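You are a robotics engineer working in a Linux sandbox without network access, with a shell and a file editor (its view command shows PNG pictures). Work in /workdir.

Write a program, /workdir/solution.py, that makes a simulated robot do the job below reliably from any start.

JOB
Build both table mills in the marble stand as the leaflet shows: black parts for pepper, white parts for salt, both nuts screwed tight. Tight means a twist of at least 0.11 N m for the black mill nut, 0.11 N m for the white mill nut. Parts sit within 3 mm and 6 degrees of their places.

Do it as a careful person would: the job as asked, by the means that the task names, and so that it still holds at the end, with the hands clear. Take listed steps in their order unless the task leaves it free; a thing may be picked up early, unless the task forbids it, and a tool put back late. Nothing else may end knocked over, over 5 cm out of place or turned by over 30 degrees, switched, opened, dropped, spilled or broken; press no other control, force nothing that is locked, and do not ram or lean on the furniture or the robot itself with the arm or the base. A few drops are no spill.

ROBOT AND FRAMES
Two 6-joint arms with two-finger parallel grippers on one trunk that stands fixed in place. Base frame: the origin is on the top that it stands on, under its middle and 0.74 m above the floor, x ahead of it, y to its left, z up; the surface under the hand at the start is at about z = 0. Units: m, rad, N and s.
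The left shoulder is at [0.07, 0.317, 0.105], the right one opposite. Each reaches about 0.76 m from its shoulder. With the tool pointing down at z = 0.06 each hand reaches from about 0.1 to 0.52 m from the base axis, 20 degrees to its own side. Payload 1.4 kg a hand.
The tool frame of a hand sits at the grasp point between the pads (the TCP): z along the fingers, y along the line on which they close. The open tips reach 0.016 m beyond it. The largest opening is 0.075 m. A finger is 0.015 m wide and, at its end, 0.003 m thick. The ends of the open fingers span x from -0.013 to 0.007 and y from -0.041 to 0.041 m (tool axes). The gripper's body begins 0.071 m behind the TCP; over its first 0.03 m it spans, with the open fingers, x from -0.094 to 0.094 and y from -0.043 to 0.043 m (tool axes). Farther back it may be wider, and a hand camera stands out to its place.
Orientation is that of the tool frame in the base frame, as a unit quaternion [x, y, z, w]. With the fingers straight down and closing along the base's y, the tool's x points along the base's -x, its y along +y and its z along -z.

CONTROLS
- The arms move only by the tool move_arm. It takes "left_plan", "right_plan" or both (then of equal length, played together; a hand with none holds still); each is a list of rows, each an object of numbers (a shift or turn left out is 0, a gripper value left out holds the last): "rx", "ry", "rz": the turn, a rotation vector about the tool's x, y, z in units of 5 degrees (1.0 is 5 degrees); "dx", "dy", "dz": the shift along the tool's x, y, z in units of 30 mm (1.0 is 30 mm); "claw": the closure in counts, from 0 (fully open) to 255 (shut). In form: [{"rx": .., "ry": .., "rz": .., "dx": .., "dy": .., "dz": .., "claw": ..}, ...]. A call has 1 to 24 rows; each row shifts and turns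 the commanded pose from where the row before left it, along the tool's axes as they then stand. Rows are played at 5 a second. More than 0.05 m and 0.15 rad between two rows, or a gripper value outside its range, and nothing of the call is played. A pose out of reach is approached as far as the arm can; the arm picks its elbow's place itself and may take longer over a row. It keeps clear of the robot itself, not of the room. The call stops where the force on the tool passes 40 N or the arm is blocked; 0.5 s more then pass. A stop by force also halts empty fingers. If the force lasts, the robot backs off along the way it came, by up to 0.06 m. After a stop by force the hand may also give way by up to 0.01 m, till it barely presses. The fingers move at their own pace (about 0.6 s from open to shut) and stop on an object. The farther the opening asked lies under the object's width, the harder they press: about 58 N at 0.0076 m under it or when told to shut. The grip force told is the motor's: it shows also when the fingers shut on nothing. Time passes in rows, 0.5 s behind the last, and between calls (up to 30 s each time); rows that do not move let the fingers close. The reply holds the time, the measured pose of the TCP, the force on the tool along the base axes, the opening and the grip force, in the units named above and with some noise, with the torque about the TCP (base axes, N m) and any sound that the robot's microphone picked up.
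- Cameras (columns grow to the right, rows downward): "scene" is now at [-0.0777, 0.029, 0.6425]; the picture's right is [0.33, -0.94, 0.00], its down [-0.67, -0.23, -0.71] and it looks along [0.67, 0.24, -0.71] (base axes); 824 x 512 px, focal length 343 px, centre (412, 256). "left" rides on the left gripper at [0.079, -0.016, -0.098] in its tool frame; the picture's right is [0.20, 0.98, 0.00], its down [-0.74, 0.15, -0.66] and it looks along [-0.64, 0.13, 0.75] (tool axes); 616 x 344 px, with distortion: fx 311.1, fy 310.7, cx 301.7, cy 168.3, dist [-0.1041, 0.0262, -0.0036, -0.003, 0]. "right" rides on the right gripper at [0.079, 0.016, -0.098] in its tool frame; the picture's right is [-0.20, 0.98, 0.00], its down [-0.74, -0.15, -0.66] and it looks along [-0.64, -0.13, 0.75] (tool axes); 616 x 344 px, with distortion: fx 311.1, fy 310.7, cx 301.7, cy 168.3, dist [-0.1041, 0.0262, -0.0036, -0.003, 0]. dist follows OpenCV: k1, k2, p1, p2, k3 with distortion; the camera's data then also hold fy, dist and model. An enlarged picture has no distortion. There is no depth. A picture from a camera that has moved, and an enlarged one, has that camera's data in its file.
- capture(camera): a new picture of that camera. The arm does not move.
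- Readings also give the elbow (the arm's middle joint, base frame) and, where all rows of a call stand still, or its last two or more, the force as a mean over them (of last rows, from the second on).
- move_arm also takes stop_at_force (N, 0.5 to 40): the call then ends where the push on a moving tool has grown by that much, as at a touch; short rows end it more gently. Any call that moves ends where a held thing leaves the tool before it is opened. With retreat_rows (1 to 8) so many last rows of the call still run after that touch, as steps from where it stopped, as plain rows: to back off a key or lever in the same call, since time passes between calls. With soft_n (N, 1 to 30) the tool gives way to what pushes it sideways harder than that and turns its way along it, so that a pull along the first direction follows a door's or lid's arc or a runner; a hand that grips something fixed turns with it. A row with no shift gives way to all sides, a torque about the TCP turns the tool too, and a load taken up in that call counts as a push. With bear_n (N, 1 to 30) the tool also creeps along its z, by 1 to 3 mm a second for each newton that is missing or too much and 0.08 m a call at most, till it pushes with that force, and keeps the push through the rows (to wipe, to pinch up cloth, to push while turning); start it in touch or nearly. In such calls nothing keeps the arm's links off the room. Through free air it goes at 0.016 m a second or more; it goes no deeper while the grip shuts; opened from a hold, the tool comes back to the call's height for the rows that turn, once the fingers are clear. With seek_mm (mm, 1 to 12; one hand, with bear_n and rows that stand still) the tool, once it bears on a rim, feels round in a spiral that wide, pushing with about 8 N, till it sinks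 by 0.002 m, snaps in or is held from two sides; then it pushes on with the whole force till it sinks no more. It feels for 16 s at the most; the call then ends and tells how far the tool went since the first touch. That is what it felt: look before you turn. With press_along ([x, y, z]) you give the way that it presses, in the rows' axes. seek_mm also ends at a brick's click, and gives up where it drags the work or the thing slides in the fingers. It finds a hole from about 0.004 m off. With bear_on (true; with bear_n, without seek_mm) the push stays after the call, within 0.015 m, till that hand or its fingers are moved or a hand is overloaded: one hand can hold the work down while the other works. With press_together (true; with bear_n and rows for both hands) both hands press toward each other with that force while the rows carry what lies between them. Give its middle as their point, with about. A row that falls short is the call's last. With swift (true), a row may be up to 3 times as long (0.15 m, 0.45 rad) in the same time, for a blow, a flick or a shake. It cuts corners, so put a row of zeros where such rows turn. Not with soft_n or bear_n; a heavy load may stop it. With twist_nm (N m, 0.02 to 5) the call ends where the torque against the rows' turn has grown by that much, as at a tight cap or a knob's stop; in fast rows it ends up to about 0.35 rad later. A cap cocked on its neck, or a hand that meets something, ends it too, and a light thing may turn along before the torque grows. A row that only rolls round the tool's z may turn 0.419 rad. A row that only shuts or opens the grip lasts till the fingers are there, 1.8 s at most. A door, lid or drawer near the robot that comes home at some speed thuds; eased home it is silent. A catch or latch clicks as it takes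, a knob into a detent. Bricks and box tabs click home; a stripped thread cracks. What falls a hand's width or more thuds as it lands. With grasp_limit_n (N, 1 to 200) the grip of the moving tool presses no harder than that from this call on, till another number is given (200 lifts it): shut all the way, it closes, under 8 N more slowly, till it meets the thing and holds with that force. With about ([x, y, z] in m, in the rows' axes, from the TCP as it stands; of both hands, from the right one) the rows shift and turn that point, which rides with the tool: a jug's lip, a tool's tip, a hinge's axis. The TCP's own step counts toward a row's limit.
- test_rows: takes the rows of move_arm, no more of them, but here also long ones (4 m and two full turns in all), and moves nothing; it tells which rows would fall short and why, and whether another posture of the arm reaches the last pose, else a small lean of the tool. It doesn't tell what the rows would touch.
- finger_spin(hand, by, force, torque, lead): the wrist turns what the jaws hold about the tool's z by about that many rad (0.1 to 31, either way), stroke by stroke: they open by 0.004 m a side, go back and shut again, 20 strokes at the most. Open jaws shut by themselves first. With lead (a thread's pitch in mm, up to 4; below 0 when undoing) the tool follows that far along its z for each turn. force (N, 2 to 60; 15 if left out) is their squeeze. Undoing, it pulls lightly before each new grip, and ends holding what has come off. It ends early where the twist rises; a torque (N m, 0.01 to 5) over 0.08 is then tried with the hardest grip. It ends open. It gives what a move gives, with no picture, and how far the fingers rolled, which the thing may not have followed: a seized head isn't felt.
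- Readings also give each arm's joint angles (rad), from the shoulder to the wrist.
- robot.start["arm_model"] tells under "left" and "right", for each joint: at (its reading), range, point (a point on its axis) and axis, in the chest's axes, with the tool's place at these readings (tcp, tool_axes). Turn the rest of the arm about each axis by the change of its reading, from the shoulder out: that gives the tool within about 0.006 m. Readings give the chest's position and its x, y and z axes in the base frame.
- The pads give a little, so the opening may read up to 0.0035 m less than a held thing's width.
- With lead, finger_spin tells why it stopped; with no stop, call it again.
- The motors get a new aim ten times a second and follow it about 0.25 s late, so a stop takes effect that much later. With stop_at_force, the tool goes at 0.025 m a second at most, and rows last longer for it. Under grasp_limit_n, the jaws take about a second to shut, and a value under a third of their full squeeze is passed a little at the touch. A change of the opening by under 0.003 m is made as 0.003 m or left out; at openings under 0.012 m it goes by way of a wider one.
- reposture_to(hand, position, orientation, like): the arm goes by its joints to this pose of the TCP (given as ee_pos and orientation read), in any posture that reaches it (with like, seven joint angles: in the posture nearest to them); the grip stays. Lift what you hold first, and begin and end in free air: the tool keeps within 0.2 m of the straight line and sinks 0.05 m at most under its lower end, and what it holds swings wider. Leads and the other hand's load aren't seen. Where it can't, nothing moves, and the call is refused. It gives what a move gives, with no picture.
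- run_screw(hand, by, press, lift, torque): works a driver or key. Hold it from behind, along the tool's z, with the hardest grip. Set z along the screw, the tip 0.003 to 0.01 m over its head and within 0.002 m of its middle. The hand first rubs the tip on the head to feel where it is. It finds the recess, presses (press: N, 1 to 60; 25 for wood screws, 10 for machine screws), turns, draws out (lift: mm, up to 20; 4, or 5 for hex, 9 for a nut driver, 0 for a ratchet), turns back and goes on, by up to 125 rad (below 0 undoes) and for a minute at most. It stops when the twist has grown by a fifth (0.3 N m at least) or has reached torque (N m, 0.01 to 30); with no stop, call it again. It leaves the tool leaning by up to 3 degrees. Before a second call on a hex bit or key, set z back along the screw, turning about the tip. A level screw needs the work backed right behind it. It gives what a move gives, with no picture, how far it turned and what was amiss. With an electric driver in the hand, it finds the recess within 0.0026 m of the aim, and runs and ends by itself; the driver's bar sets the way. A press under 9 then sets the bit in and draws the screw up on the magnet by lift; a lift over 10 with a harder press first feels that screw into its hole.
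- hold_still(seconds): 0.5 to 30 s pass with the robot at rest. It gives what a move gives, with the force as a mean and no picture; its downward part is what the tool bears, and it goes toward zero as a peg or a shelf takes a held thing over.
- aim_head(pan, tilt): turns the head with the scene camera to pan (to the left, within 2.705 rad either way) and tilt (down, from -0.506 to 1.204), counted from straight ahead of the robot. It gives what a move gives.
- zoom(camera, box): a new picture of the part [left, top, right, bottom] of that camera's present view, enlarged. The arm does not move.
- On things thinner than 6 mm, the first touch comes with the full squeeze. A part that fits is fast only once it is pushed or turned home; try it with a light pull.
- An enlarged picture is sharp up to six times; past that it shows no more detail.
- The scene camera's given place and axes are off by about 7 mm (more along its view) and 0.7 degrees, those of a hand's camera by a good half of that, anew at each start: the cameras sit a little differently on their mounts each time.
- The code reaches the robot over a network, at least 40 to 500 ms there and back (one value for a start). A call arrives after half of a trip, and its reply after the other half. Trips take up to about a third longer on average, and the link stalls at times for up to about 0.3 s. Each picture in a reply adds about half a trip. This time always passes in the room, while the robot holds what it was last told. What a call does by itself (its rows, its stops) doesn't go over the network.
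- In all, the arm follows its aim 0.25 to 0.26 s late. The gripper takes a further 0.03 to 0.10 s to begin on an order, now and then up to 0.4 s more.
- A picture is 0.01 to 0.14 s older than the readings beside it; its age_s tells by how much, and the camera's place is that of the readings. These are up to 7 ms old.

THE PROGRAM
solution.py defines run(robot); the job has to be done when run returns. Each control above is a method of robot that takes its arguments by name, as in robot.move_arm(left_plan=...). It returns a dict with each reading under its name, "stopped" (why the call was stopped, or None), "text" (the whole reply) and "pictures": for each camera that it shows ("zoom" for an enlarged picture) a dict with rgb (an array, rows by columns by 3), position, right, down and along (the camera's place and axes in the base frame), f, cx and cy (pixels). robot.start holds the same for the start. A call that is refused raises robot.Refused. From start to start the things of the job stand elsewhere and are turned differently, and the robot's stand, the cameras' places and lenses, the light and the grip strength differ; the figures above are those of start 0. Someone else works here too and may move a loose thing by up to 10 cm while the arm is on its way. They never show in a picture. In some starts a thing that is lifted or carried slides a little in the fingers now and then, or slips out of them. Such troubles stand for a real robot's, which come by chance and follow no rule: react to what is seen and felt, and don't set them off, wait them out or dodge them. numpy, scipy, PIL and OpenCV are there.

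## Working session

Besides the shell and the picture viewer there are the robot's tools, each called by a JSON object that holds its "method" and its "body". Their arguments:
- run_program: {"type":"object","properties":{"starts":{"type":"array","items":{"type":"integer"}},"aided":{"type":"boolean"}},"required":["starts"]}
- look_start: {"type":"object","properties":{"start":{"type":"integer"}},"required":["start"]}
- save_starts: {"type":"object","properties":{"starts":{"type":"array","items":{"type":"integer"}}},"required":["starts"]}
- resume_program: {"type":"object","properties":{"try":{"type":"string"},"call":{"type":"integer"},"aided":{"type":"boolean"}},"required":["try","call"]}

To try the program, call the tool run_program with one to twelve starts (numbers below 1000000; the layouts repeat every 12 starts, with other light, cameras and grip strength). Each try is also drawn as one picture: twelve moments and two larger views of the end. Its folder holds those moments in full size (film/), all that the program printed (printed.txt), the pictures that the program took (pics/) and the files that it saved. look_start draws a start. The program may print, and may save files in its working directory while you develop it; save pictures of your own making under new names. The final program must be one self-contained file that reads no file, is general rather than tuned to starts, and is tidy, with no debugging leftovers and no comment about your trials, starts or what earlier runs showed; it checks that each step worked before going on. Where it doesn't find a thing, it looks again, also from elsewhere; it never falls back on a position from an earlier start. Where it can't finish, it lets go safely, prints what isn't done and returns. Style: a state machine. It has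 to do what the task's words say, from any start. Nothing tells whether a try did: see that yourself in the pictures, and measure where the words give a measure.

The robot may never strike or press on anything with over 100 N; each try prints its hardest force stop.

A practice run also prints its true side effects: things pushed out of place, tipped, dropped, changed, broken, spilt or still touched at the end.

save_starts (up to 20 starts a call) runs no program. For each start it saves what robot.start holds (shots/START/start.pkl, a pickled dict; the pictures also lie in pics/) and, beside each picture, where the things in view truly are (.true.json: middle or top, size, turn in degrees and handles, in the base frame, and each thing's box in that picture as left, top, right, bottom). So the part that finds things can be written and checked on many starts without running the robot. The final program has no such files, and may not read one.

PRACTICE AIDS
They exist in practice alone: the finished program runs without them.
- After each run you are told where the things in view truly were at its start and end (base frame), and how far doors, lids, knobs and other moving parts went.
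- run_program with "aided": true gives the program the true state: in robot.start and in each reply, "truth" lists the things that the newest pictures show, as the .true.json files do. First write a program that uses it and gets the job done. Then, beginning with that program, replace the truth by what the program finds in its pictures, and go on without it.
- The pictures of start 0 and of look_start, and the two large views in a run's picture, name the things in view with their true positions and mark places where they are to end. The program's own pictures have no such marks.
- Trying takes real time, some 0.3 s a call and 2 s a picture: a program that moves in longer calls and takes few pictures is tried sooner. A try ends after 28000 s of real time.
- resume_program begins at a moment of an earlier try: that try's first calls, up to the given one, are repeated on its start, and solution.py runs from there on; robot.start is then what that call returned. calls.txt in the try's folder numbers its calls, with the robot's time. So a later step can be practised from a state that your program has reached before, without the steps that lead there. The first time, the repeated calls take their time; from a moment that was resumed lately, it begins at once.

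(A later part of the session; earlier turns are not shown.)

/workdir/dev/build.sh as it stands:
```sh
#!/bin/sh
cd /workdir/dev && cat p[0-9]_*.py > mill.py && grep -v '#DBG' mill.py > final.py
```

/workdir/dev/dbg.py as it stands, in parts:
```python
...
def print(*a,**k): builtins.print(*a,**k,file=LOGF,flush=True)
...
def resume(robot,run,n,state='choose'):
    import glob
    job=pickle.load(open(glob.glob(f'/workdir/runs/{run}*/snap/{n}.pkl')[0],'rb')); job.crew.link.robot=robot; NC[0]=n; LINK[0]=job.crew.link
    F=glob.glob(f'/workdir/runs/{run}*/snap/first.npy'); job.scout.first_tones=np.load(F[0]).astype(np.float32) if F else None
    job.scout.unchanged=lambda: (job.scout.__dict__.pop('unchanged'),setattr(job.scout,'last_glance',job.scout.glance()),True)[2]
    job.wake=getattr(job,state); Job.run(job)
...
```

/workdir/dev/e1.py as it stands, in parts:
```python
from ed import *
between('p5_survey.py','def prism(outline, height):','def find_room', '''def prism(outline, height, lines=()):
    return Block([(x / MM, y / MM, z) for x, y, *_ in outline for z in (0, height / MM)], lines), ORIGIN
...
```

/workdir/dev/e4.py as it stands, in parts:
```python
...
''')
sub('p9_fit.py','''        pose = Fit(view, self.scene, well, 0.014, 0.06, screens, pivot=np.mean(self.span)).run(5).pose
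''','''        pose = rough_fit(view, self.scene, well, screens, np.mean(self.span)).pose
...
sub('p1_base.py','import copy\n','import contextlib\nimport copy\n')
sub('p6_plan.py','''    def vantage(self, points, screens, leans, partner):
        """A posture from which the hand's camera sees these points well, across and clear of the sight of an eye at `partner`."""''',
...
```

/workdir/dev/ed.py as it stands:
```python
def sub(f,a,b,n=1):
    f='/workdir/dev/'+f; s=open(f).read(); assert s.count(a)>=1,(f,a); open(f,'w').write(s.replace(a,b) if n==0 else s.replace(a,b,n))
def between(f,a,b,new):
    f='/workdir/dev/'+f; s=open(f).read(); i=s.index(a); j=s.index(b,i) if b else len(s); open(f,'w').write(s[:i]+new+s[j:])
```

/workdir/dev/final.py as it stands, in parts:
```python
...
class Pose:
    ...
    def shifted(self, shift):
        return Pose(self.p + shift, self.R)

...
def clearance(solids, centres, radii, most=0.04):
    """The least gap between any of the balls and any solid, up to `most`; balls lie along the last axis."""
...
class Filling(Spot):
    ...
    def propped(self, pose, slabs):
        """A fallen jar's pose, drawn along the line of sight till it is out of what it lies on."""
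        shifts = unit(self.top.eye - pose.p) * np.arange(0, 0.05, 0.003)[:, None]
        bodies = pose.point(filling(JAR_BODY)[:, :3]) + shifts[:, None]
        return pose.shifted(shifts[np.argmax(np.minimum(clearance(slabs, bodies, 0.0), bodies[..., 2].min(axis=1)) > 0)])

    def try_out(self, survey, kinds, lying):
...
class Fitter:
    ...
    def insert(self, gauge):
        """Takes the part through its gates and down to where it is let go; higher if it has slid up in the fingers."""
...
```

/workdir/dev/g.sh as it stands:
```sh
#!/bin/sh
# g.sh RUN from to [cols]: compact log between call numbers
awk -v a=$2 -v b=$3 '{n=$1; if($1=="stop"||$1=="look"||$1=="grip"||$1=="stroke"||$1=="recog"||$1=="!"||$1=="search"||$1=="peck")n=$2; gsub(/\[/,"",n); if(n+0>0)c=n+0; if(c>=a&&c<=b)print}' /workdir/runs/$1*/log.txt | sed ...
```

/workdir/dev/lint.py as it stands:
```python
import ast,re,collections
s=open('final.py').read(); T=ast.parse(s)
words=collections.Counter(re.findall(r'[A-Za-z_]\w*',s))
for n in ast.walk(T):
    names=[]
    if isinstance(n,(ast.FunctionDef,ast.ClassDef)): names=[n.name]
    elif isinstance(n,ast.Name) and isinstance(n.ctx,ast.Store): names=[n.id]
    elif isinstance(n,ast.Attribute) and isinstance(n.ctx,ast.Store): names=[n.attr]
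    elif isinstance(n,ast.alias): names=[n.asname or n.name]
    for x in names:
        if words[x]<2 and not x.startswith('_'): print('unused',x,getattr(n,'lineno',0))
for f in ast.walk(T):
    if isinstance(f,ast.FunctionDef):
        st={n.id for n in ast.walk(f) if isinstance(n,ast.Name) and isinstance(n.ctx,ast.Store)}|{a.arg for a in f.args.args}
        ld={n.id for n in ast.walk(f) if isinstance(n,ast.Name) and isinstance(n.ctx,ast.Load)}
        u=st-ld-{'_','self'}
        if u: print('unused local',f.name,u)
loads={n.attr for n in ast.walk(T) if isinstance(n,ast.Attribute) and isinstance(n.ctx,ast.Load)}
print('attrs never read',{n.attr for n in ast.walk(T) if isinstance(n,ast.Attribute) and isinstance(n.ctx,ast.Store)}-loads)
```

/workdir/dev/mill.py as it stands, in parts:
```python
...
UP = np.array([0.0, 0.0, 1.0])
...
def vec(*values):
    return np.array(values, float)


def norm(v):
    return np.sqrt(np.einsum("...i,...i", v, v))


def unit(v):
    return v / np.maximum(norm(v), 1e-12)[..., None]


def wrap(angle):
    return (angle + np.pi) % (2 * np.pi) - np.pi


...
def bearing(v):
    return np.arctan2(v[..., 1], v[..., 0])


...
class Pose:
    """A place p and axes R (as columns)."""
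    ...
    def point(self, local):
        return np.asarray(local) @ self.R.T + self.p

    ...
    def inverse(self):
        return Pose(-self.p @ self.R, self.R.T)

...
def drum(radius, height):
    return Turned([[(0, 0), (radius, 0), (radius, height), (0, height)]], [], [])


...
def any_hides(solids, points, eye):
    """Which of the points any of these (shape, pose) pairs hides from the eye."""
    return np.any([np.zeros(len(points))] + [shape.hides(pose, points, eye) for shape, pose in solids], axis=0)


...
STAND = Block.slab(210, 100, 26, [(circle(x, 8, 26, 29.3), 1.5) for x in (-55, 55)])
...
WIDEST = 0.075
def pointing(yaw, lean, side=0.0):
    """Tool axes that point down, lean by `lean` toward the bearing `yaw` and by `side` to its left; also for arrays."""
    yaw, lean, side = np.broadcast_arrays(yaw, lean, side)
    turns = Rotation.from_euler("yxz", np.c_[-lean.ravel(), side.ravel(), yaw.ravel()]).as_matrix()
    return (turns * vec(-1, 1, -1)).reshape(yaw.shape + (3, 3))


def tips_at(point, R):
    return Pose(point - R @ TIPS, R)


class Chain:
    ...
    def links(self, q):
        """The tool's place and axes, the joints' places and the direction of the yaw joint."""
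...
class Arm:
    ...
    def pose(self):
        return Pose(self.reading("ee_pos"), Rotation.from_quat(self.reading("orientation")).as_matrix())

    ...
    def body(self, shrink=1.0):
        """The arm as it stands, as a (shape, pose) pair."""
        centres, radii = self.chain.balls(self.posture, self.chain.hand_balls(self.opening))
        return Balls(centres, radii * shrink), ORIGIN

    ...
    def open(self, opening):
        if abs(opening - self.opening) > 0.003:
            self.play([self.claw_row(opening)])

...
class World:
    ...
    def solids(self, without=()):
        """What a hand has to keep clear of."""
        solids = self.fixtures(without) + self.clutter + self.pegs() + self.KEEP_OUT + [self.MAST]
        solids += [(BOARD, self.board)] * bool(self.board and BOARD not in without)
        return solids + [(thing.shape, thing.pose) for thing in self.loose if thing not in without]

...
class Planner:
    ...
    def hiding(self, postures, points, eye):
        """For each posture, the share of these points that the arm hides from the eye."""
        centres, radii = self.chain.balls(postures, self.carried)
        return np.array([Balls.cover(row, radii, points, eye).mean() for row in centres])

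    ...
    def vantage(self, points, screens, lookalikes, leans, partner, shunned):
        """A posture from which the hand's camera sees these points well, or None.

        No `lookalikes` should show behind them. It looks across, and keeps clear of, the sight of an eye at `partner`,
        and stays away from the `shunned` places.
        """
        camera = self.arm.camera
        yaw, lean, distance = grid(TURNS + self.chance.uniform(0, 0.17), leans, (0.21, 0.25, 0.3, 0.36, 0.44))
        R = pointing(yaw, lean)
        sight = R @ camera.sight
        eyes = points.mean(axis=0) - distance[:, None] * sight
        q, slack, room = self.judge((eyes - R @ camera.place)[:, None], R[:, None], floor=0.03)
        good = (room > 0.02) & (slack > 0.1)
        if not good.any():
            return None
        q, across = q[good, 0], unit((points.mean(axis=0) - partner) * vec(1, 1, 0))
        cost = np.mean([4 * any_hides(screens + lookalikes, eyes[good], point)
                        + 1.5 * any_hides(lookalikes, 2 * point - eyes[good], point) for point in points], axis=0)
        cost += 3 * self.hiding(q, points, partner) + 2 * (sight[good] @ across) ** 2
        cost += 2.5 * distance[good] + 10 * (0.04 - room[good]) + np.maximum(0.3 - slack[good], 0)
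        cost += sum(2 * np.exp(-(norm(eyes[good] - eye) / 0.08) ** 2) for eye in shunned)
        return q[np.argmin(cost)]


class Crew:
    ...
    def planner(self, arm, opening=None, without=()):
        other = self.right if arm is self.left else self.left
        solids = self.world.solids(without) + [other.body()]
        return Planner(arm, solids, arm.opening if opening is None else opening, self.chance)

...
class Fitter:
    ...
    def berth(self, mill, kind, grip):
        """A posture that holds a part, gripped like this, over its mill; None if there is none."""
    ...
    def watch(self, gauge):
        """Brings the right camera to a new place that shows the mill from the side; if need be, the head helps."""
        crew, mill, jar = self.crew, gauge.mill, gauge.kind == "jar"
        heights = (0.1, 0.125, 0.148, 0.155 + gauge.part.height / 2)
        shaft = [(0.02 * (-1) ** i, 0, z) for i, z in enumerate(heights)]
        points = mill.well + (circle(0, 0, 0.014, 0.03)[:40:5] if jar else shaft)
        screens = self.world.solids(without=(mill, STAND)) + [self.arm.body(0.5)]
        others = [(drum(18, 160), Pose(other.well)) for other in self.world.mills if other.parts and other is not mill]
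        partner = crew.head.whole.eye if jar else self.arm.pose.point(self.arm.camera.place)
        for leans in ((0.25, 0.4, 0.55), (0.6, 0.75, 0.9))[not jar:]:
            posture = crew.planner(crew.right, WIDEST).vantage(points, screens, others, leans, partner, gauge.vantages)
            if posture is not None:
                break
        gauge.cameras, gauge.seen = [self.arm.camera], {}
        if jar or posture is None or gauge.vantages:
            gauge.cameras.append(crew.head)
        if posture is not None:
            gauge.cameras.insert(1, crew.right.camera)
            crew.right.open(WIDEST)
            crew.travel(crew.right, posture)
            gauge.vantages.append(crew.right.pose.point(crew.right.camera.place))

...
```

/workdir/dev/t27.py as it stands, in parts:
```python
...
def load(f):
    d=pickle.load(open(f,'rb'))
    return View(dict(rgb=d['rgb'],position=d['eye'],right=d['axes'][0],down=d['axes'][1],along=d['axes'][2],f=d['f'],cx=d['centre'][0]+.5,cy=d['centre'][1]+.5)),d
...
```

View /tmp/a.png

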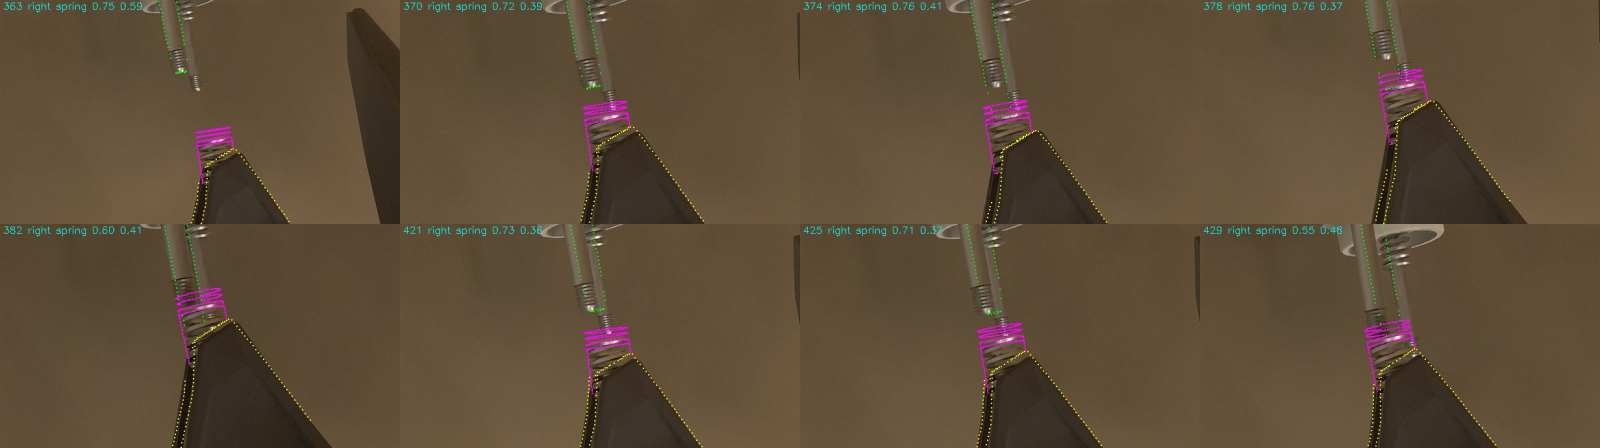

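```bash
cd /workdir/dev; cat > /tmp/e.py <<'E'
from ed import *
sub('p6_plan.py','''        No `lookalikes` should show behind them. It looks across, and keeps clear of, the sight of an eye at `partner`,
        and stays away from the `shunned` places.
''','''        It is out of line with the places of `lookalikes`. It looks across, and keeps clear of, the sight of an eye at
        `partner`, and stays away from the `shunned` places.
''')
between('p6_plan.py','''        q, across = q[good, 0], unit(''','''        return q[np.argmin(cost)]''','''        q, slack, room, sight, eyes, distance = (values[good] for values in (q[:, 0], slack, room, sight, eyes, distance))
        across = unit((points.mean(axis=0) - partner) * vec(1, 1, 0))
        cost = 4 * np.mean([any_hides(screens, eyes, point) for point in points], axis=0)
        cost += 3 * self.hiding(q, points, partner) + 2 * (sight @ across) ** 2
        cost += 2.5 * distance + 10 * (0.04 - room) + np.maximum(0.3 - slack, 0)
        cost += sum(2 * np.exp(-(wrap(bearing(place - eyes) - bearing(sight)) / 0.08) ** 2) for place in lookalikes)
        cost += sum(2 * np.exp(-(norm(eyes - eye) / 0.08) ** 2) for eye in shunned)
''')
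sub('p9_fit.py','''        screens = self.world.solids(without=(mill, STAND)) + [self.arm.body(0.5)]
        others = [(drum(18, 160), Pose(other.well)) for other in self.world.mills if other.parts and other is not mill]
''','''        others = [other.well for other in self.world.mills if other.parts and other is not mill]
        screens = self.world.solids(without=(mill, STAND)) + [self.arm.body(0.5)]
        screens += [(drum(18, 160), Pose(well)) for well in others]
''')
E
PYTHONPATH=. python /tmp/e.py; sh build.sh; python lint.py; sed -n '/def vantage/,/argmin/p' p6_plan.py
cat > t51.py <<'E'
"""vantages with and without the lookalike term, from snapshots"""
import pickle,numpy as np,mill,time,sys,glob
from mill import *
np.set_printoptions(precision=2,suppress=True,linewidth=170)
for run in sorted(glob.glob('../runs/034_start*'))+['../runs/039_start66']:
    S=sorted(glob.glob(run+'/snap/*.pkl'),key=lambda f:int(f.split('/')[-1][:-4]))
    J=[j for j in (pickle.load(open(f,'rb')) for f in S[2:6]) if all(m.parts for m in j.world.mills)]
    if not J: continue
    j=J[0]; c=j.crew; out=[]
    for m in j.world.mills:
      for lean in(.35,.54):
        c.left.reaches=lambda p:True
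        q=j.fitter.berth(m,'spring',tips_at(UP*.011,pointing(0.,lean)).inverse())
        if q is None: continue
        p,R=c.left.chain.links(q)[:2]; c.link.readings.update(left_ee_pos=p,left_orientation=Rotation.from_matrix(R).as_quat(),left_gripper_width=.012)
        o=[x.well for x in j.world.mills if x is not m]
        pts=m.well+[(0.02 * (-1) ** i, 0, z) for i, z in enumerate((0.1, 0.125, 0.148, 0.163))]
        sc=j.world.solids(without=(m,STAND))+[c.left.body(.5)]+[(drum(18,160),Pose(w)) for w in o]; partner=c.left.pose.point(c.left.camera.place); r=[]
        for L in([],o):
            v=c.planner(c.right,WIDEST).vantage(pts,sc,L,(.6,.75,.9),partner,[])
            if v is None: r.append('none'); continue
            P,RR=c.right.chain.links(v)[:2]; eye=P+RR@c.right.camera.place
            r.append(f"{wrap(bearing(o[0]-eye)-bearing(m.well-eye)):+.2f}/{np.degrees(abs(wrap(bearing(m.well-eye)-bearing(m.well-partner)))):.0f}/{norm(pts.mean(0)-eye):.2f}")
        out.append(('B' if m.well[1]<o[0][1] else 'F')+' '+'>'.join(r))
    print(run[-7:],' | '.join(out))
E
python t51.py
```

```text
unused local try_out {'lying', 'kinds'}
attrs never read set()
    def vantage(self, points, screens, lookalikes, leans, partner, shunned):
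        """A posture from which the hand's camera sees these points well, or None.

        It is out of line with the places of `lookalikes`. It looks across, and keeps clear of, the sight of an eye at
        `partner`, and stays away from the `shunned` places.
        """
        camera = self.arm.camera
        yaw, lean, distance = grid(TURNS + self.chance.uniform(0, 0.17), leans, (0.21, 0.25, 0.3, 0.36, 0.44))
        R = pointing(yaw, lean)
        sight = R @ camera.sight
        eyes = points.mean(axis=0) - distance[:, None] * sight
        q, slack, room = self.judge((eyes - R @ camera.place)[:, None], R[:, None], floor=0.03)
        good = (room > 0.02) & (slack > 0.1)
        if not good.any():
            return None
        q, slack, room, sight, eyes, distance = (values[good] for values in (q[:, 0], slack, room, sight, eyes, distance))
        across = unit((points.mean(axis=0) - partner) * vec(1, 1, 0))
        cost = 4 * np.mean([any_hides(screens, eyes, point) for point in points], axis=0)
        cost += 3 * self.hiding(q, points, partner) + 2 * (sight @ across) ** 2
        cost += 2.5 * distance + 10 * (0.04 - room) + np.maximum(0.3 - slack, 0)
        cost += sum(2 * np.exp(-(wrap(bearing(place - eyes) - bearing(sight)) / 0.08) ** 2) for place in lookalikes)
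        cost += sum(2 * np.exp(-(norm(eyes - eye) / 0.08) ** 2) for eye in shunned)
        return q[np.argmin(cost)]
start37 F -0.23/39/0.30>-0.17/46/0.30 | F -0.22/38/0.30>-0.21/40/0.30 | B +0.02/75/0.25>+0.14/52/0.25 | B +0.00/76/0.25>+0.11/57/0.25
start40 F -0.17/64/0.30>-0.18/63/0.30 | F -0.16/61/0.30>-0.24/52/0.30 | B +0.05/88/0.25>+0.17/66/0.25 | B +0.08/87/0.25>+0.13/78/0.25
start41 F -0.24/51/0.30>-0.18/57/0.30 | F -0.21/49/0.30>-0.21/50/0.30 | B +0.05/89/0.25>+0.12/76/0.25 | B +0.05/88/0.25>+0.14/71/0.25
start42 B +0.04/90/0.25>+0.15/68/0.25 | B +0.03/93/0.25>+0.16/69/0.25 | F -0.16/62/0.30>-0.17/60/0.30 | F -0.22/59/0.30>-0.20/61/0.30
start43 F -0.18/87/0.30>-0.20/86/0.30 | F -0.17/82/0.30>-0.18/82/0.30 | B +0.19/87/0.25>+0.18/88/0.25 | B +0.15/91/0.25>+0.17/86/0.25
start44 F +0.22/71/0.30>+0.20/75/0.36 | F +0.20/81/0.36>+0.19/72/0.30 | B -0.12/83/0.25>-0.19/97/0.25 | B -0.09/86/0.25>-0.16/98/0.25
start45 F -0.17/68/0.30>-0.18/67/0.30 | F -0.17/65/0.30>-0.24/57/0.30 | B +0.07/86/0.25>+0.13/73/0.25 | B +0.10/86/0.25>+0.18/72/0.25
start46 F -0.17/55/0.30>-0.20/51/0.30 | F -0.17/55/0.30>-0.23/48/0.30 | B +0.04/86/0.25>+0.13/70/0.25 | B +0.03/89/0.25>+0.14/69/0.25
start66 B +0.06/90/0.25>+0.13/75/0.25 | B +0.03/93/0.25>+0.14/72/0.25 | F -0.17/64/0.30>-0.20/61/0.30 | F -0.16/67/0.30>-0.19/64/0.30
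```

```bash
cd /workdir/dev; awk 'length>120{print FILENAME": "FNR}' final.py; cat > /tmp/e.py <<'E'
from ed import *
sub('p6_plan.py','''        q, slack, room, sight, eyes, distance = (values[good] for values in (q[:, 0], slack, room, sight, eyes, distance))
''','''        q, slack, room, sight, eyes, distance = (array[good] for array in (q[:, 0], slack, room, sight, eyes, distance))
''')
sub('p5_survey.py','''        return pose.shifted(shifts[np.argmax(np.minimum(clearance(slabs, bodies, 0.0), bodies[..., 2].min(axis=1)) > 0)])
''','''        out = (clearance(slabs, bodies, 0.0) > 0) & (bodies[..., 2].min(axis=1) > 0)
        return pose.shifted(shifts[np.argmax(out)])
''')
E
PYTHONPATH=. python /tmp/e.py; sh build.sh; awk 'length>120{print FILENAME": "FNR}' final.py
cat > ../solution.py <<'F'
import sys; sys.path.insert(0,'/workdir/dev')
import mill, dbg, traceback
dbg.OPT.update(pkl=True,snap=True,cap=145+600,until='spring')
def run(robot):
    try: dbg.resume(robot,'039_start62',145,'survey')
    except Exception as e: dbg.print(traceback.format_exc()); print(repr(e))
    finally: dbg.print(dbg.now(),'END')
F
```

```text
final.py: 1459
final.py: 1700
```

{"method": "resume_program", "body": {"try": "039_start62", "call": 145, "aided": true}}

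```text
start 62: the program ran to its end; ended at 585 s after 456 calls; force stops 0; side effects: none; picture: runs/041_start62/film.png
truly, at the start (base frame, m): marble mill stand middle [0.304, 0.42, 0.013], turned -92.0 degrees; peppercorn jar middle [0.406, 0.322, 0.074], turned -6.0 degrees; mill spring middle [0.357, 0.159, 0.008], turned -17.0 degrees; black grinding ring middle [0.275, 0.624, 0.012], turned -71.0 degrees; black grinding cone middle [0.127, 0.495, 0.01], turned -115.0 degrees; steel mill crown middle [0.31, 0.053, 0.025], turned -144.0 degrees; rock salt jar middle [0.137, -0.029, 0.074], turned 165.0 degrees; mill spring middle [0.56, 0.514, 0.008], turned 93.0 degrees; white grinding ring middle [0.35, 0.582, 0.012], turned -179.0 degrees; white grinding cone middle [0.393, 0.078, 0.01], turned -159.0 degrees; steel mill crown middle [0.338, 0.236, 0.025], turned 138.0 degrees; white mill nut middle [0.414, 0.225, 0.009], turned 76.0 degrees; red crossbar middle [0.35, -0.25, 0.021], turned 0.0 degrees; black thumb nut middle [0.415, -0.38, 0.009], turned -180.0 degrees; bar rest middle [0.35, -0.205, 0.007], turned 0.0 degrees; funnel bridge middle [0.35, -0.165, 0.018], turned 0.0 degrees
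truly, at the end (base frame, m): marble mill stand middle [0.304, 0.42, 0.013], turned -92.0 degrees; peppercorn jar middle [0.315, 0.474, 0.086], turned -112.0 degrees; mill spring middle [0.357, 0.159, 0.008], turned -17.0 degrees; black grinding ring middle [0.275, 0.624, 0.012], turned -71.0 degrees; black grinding cone middle [0.127, 0.495, 0.01], turned -115.0 degrees; steel mill crown middle [0.31, 0.053, 0.025], turned -144.0 degrees; rock salt jar middle [0.311, 0.366, 0.086], turned -108.0 degrees; mill spring middle [0.56, 0.514, 0.008], turned 93.0 degrees; white grinding ring middle [0.35, 0.582, 0.012], turned -179.0 degrees; white grinding cone middle [0.393, 0.078, 0.01], turned -159.0 degrees; steel mill crown middle [0.338, 0.236, 0.025], turned 138.0 degrees; white mill nut middle [0.414, 0.225, 0.009], turned 76.0 degrees
RuntimeError('until')
```

```bash
cd /workdir/dev; ls ../runs | tail -1; sh g.sh 041 145 900 190 | head -90; python sm.py 041
```

```text
041_start62
[145 t93 cpu1] SURVEY
 changes 206 [('steel spring', 0.44, array([290. , 376.6, 34.]), array([0., 0., 1.]))]
 UNMATCHED [('mill spring', array([560., 514., 8.]), 0)]
 stand [305.1 420.6] -92.0 lack [('nut', 'black')] clutter 8 crs0.85 crs0.84 jaw0.91 cow0.81 nuw0.91 cob0.85 rib0.94 riw0.97 sps0.85 jab0.85L sps0.44
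[210 t201 cpu28] PICK left black jar [308.2 353.6 52.6] lying lean -0.48 side 0.0 open 0.026 hold 0.133
 recog 213 jar-0.1:0.67/0.71 jar+1.0:0.36/0.23 pale 0.62 det 0.86 off [-0.5 -3.8 -6.6]
 look 216 0.62 d0.7 [126.8 -3.5 94.3]
 look 218 0.60 d0.7 [124.1 -0.6 73.7]
 look 220 0.57 d0.7 [123.3 -0.1 61.4]
 grip 223 [123.3 0. 61.4] -> [123. -0.7 60.9] [-0.9 -0. -0.4] w 0.0056 0.55
[223 t220 cpu30] DELIVER
 grip 226 [123. -0.7 60.9] -> [122.8 -1.6 61.2] [-0.9 0. -0.4] w 0.0056 0.68
 stop 230 row 5 : F [0. -1.1 -1.]
[232 t238 cpu31] SURVEY
 changes 282 []
 UNMATCHED [('mill spring', array([560., 514., 8.]), 0)]
 stand [305.1 420.6] -92.0 lack [('nut', 'black'), ('spring', 'steel')] clutter 8 crs0.84 crs0.85 jab0.79 jaw0.91 cow0.80 nuw0.91 rib0.94 cob0.80 riw0.97 sps0.85
[286 t278 cpu46] PICK left black jar [275.1 -52.2 74.] lean 0.5 side 0.0 open 0.075 hold 0.076
 recog 289 jar+1.0:0.77/0.84 jar+1.0:0.77/0.84 pale 0.29 det 0.57 off [-8.8 -13.4 12.9]
 look 292 0.76 d0.5 [33.9 -4.1 117.9]
 look 294 0.80 d0.6 [35.4 0.3 94.9]
 look 296 0.79 d0.7 [34.3 2.6 83.]
 grip 299 [34.3 0. 83.] -> [34.1 -0.5 83.] [-0.5 -0. -0.9] w 0.0496 0.7
[299 t295 cpu48] DELIVER
 grip 303 [34.1 -0.5 83.] -> [34.4 -0.1 82.9] [-0.5 -0. -0.9] w 0.0496 0.69
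 309 G [-6.1 -2.9 33.6] 3.2 true [-3.9 -11.7 30. 4.] r[-7.7 3.9 32.7]0.93/0.68 s nopart e[-3.6 -3.3 36.]
 grip 311 [34.4 -0.1 82.9] -> [34.8 -0.5 83.1] [-0.5 -0. -0.9] w 0.0496 0.69
 313 G [1.3 -0.8 25.5] 1.4 true [3.1 -8.7 22. 2.] r[0.1 4.7 24.6]0.92/0.74 s nopart e[0.8 -0.4 25.8]
 grip 315 [34.8 -0.5 83.1] -> [34.8 -0.4 83.2] [-0.5 -0. -0.9] w 0.0496 0.69
 317 G [1.4 0.5 20.5] 1.0 true [3.1 -8.7 17. 2.] r[0.4 5.1 19.7]0.89/0.69 s nopart e[1.1 0. 21.]
 grip 319 [34.8 -0.4 83.2] -> [34.8 -1. 83.3] [-0.5 -0. -0.9] w 0.0496 0.67
 321 G [0. 1.2 19.2] 0.8 true [2.1 -8.7 16. 2.] r[-1.3 7.3 18.3]0.90/0.70 s nopart e[0.3 0.9 20.]
 grip 323 [34.8 -1. 83.3] -> [34.6 -0.8 83.1] [-0.5 -0. -0.9] w 0.0496 0.69
 325 G [-0. 1.9 18.8] 0.7 true [2.1 -8.7 15. 2.] r[-1.3 7.7 17.9]0.90/0.73 s nopart e[0.2 0.4 17.9]
 grip 327 [34.6 -0.8 83.1] -> [34.7 -0.3 83.2] [-0.5 0. -0.9] w 0.0496 0.7
 329 G [-0.2 1. 18.1] 0.6 true [2.1 -9.7 14. 2.] r[-1.5 6.8 17.2]0.86/0.70 s nopart e[0.2 -0.5 18.1]
 grip 331 [34.7 -0.3 83.2] -> [34.9 -1. 83.] [-0.5 -0. -0.9] w 0.0496 0.69
 333 G [0.2 -0.1 17.6] 0.7 true [3.1 -11.7 14. 2.] r[-1. 5.1 16.8]0.85/0.68 s nopart e[0.6 0.1 17.8]
 stop 334 row 7 : F [-0.6 0. 2.]
 grip 335 [34.9 -1. 83.] -> [35.1 -0.6 82.6] [-0.5 0. -0.9] w 0.0496 0.68
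 337 G [1.1 -0.3 17.6] 0.6 true [4.1 -12.7 14. 2.] r[0.2 3.9 16.9]0.85/0.69 s nopart e[0.6 -1.8 16.8]
 peck 337 MISS [1.2 0.4] play 1.2 next [-0.5 0.]
 grip 339 [35.1 -0.6 82.6] -> [35. -0.6 82.4] [-0.5 -0. -0.9] w 0.0496 0.69
 341 G [-1.1 -0.8 19.6] 0.5 true [2.1 -13.7 16. 3.] r[-1.8 2.2 19.2]0.88/0.71 s nopart e[-0.6 -1.4 20.1]
 grip 343 [35. -0.6 82.4] -> [35.4 -0.6 82.9] [-0.5 -0. -0.9] w 0.0496 0.69
 345 G [-0.3 0.9 19.4] 0.8 true [3.1 -13.7 16. 3.] r[-0.8 3.3 19.1]0.89/0.68 s nopart e[0.2 0.2 20.1]
 stop 346 row 7 : F [-2.3 -0.8 1.5]
 grip 347 [35.4 -0.6 82.9] -> [35.6 -0.1 82.1] [-0.5 -0. -0.9] w 0.0496 0.71
 349 G [-1.7 0.2 17.] 0.7 true [1.1 -14.7 14. 3.] r[-2.1 2.3 16.6]0.84/0.69 s nopart e[-1.9 -0.8 16.2]
 peck 349 MISS [-2.1 -0.5] play 1.2 next [-0.2 0.]
 grip 351 [35.6 -0.1 82.1] -> [35.7 -0.4 82.2] [-0.5 -0. -0.9] w 0.0496 0.7
 353 G [-3.4 -0.2 19.5] 1.5 true [0.1 -15.7 17. 3.] r[-3.7 1.4 19.3]0.88/0.68 s nopart e[-3. -0.4 19.7]
 grip 355 [35.7 -0.4 82.2] -> [35.8 -0.5 81.9] [-0.5 -0. -0.9] w 0.0496 0.68
 357 G [-1.4 0.2 19.4] 0.9 true [2.1 -14.7 16. 2.] r[-1.9 2.4 19.1]0.87/0.70 s nopart e[-1.2 0.2 19.5]
 grip 359 [35.8 -0.5 81.9] -> [35.5 -0.5 82.] [-0.5 -0. -0.9] w 0.0496 0.69
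 361 G [-0.8 -0.3 19.4] 1.1 true [2.1 -15.7 16. 2.] r[-1.2 1.5 19.2]0.88/0.72 s nopart e[-0.9 -0.7 19.4]
 grip 363 [35.5 -0.5 82.] -> [35.9 -0.2 82.3] [-0.5 -0. -0.9] w 0.0496 0.7
 365 G [0.5 1.1 18.5] 0.3 true [4.1 -14.7 15. 2.] r[0.2 2.6 18.2]0.79/0.69 s nopart e[0.6 0.9 19.]
 grip 367 [35.9 -0.2 82.3] -> [35.8 -0.2 82.2] [-0.5 -0. -0.9] w 0.0496 0.69
 369 G [0.2 -0.1 18.2] 0.4 true [3.1 -15.7 15. 2.] r[-0.2 1.7 17.9]0.77/0.69 s nopart e[0.4 -0.1 18.]
 stop 370 row 7 : F [0. -0.4 3.2]
 grip 371 [35.8 -0.2 82.2] -> [36.6 -0.4 82.] [-0.5 -0. -0.9] w 0.0496 0.68
 373 G [0.1 0.1 17.] 0.6 true [3.1 -15.7 14. 2.] r[-0.2 1.5 16.8]0.83/0.70 s nopart e[-0.4 -0. 16.8]
 peck 373 MISS [-0.2 0.8] play 1.2 next [0. -0.8]
 grip 375 [36.6 -0.4 82.] -> [36.6 -0.2 81.6] [-0.5 -0. -0.9] w 0.0496 0.69
 377 G [-2.2 -1.5 18.9] 0.8 true [1.1 -17.7 16. 2.] r[-2.3 -0.9 18.8]0.81/0.71 s nopart e[-1.6 -1.5 19.2]
 grip 379 [36.6 -0.2 81.6] -> [36.5 -0.3 81.5] [-0.5 -0. -0.9] w 0.0496 0.69
 381 G [-0.4 -1.3 18.2] 0.9 true [3.1 -16.7 15. 2.] r[-0.5 -0.7 18.1]0.80/0.70 s nopart e[0.2 -1.5 18.2]
 grip 383 [36.5 -0.3 81.5] -> [36.6 -0.4 81.6] [-0.5 -0. -0.9] w 0.0496 0.69
 385 G [0.6 -1. 18.6] 0.9 true [4.1 -16.7 16. 2.] r[0.4 -0.3 18.5]0.75/0.71 s nopart e[0.1 -1.5 18.5]
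 grip 387 [36.6 -0.4 81.6] -> [36.8 -0.1 81.4] [-0.5 -0. -0.9] w 0.0496 0.69
 389 G [7.5 3.4 16.7] 1.0 true [10.1 -13.7 14. 2.] r[7.5 3.6 16.7]0.84/0.73 s nopart e[6. 2.9 15.6]
 peck 389 MISS [8.2 4.5] play 1.2 next [0. -0.8]
 grip 391 [36.8 -0.1 81.4] -> [37.2 -0.4 81.6] [-0.5 -0. -0.9] w 0.0496 0.69
 393 G [-4.2 -4.6 16.9] 0.4 true [0.1 -21.7 14. 2.] r[-4.1 -5. 16.9]0.85/0.71 s nopart e[-3.2 -4. 17.1]
 peck 393 MISS [-4.7 -4.4] play 1.2 next [0. -0.8]
 grip 395 [37.2 -0.4 81.6] -> [37. -0.2 81.3] [-0.5 -0. -0.9] w 0.0496 0.71
 397 G [-0.3 -1.8 17.] 0.3 true [3.1 -18.7 14. 2.] r[-0.5 -0.9 16.8]0.83/0.69 s nopart e[-0.3 -2.2 16.4]
 peck 397 MISS [-0.6 -1.6] play 1.2 next [0.2 -0.5]
 grip 399 [37. -0.2 81.3] -> [37.2 -0.5 81.3] [-0.5 -0. -0.9] w 0.0496 0.7
 401 G [4.2 1.7 16.8] 0.8 true [8.1 -15.7 14. 2.] r[4.3 1.3 16.8]0.86/0.70 s nopart e[3.4 2. 17.4]
 peck 401 MISS [5. 2.2] play 1.2 next [0.2 -0.5]
 grip 403 [37.2 -0.5 81.3] -> [37.2 -0.4 81.2] [-0.5 -0. -0.9] w 0.0496 0.7
 405 G [0.7 -0.2 19.8] 0.8 true [4.1 -16.7 17. 3.] r[0.8 -0.5 19.9]0.84/0.70 s nopart e[1.8 -0.1 20.7]
fit_in: the jar keeps catching on the pepper mill
[405 t393 cpu71] RECOVER
[407 t399 cpu71] SURVEY
 changes 480 [('steel spring', 0.46, array([168. , 391.8, 6.3]), array([-0., 1., 0.])), ('black nut', 0.49, array([403.8, 523.3, 13.]), array([0.5, -0.8, 0.]))]
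 UNMATCHED [('mill spring', array([560., 514., 8.]), 0)]
 stand [305.2 420.7] -92.0 lack [('jar', 'black')] clutter 11 crs0.85 crs0.85 jaw0.91 cow0.81 nuw0.92 riw0.95 sps0.86 sps0.46L nub0.49L rib0.94 cob0.80
041_start62 
   @299 xxxxxxx fit_in: the jar keeps catching on the pepper mill
   jap:o/31e1.1 jas:o/6e1.1 
   @565  Traceback (most recent call last):
   @565  try: dbg.resume(robot,'039_start62',145,'survey')
   @565  RuntimeError: until
   [601 t585 cpu117] END
```

```bash
cd /workdir; ls; ls dev; wc -l dev/p*.py
```

```text
dev
pics
runs
shots
solution.py
start0
__pycache__
bak10
bak11
bak6
bak7
bak8
bak9
build.sh
crops.py
dbg.py
ds.py
e1.py
e2.py
e3.py
e4.py
e5.py
e6.py
ed.py
emu.py
exp_aided1.py
final.py
final_032.py
g.sh
geo.py
gr.py
hc.py
jars.pkl
jl.sh
kin0.py
lay.py
lg.sh
lib0.py
lint.py
log.txt
mill.py
mont.py
ov.py
ovs.py
p1_base.py
p2_vision.py
p3_arm.py
p4_world.py
p5_survey.py
p6_plan.py
p7_scout.py
p8_pick.py
p9_fit.py
p9_job.py
pics.py
plot.py
rec.py
rep.py
rs.sh
show.py
sm.py
stub.py
stub_inject.py
t1.py
t10.py
t11.py
t12.py
t13.py
t14.py
t15.py
t16.py
t17.py
t18.py
t19.py
t2.py
t20.py
t21.py
t22.py
t23.py
t24.py
t25.py
t26.py
t27.py
t28.py
t29.py
t3.py
t30.py
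t31.py
t32.py
t33.py
t34.py
t35.py
t36.py
t37.py
t38.py
t39.py
t4.py
t40.py
t41.py
t42.py
t43.py
t44.py
t45.py
t46.py
t47.py
t48.py
t49.py
t5.py
t50.py
t51.py
t6.py
t7.py
t8.py
t9.py
vt.py
wrapl.py
   130 dev/p1_base.py
   515 dev/p2_vision.py
   350 dev/p3_arm.py
   178 dev/p4_world.py
   412 dev/p5_survey.py
   159 dev/p6_plan.py
   110 dev/p7_scout.py
   382 dev/p8_pick.py
   445 dev/p9_fit.py
   196 dev/p9_job.py
    16 dev/pics.py
     8 dev/plot.py
  2901 total
```

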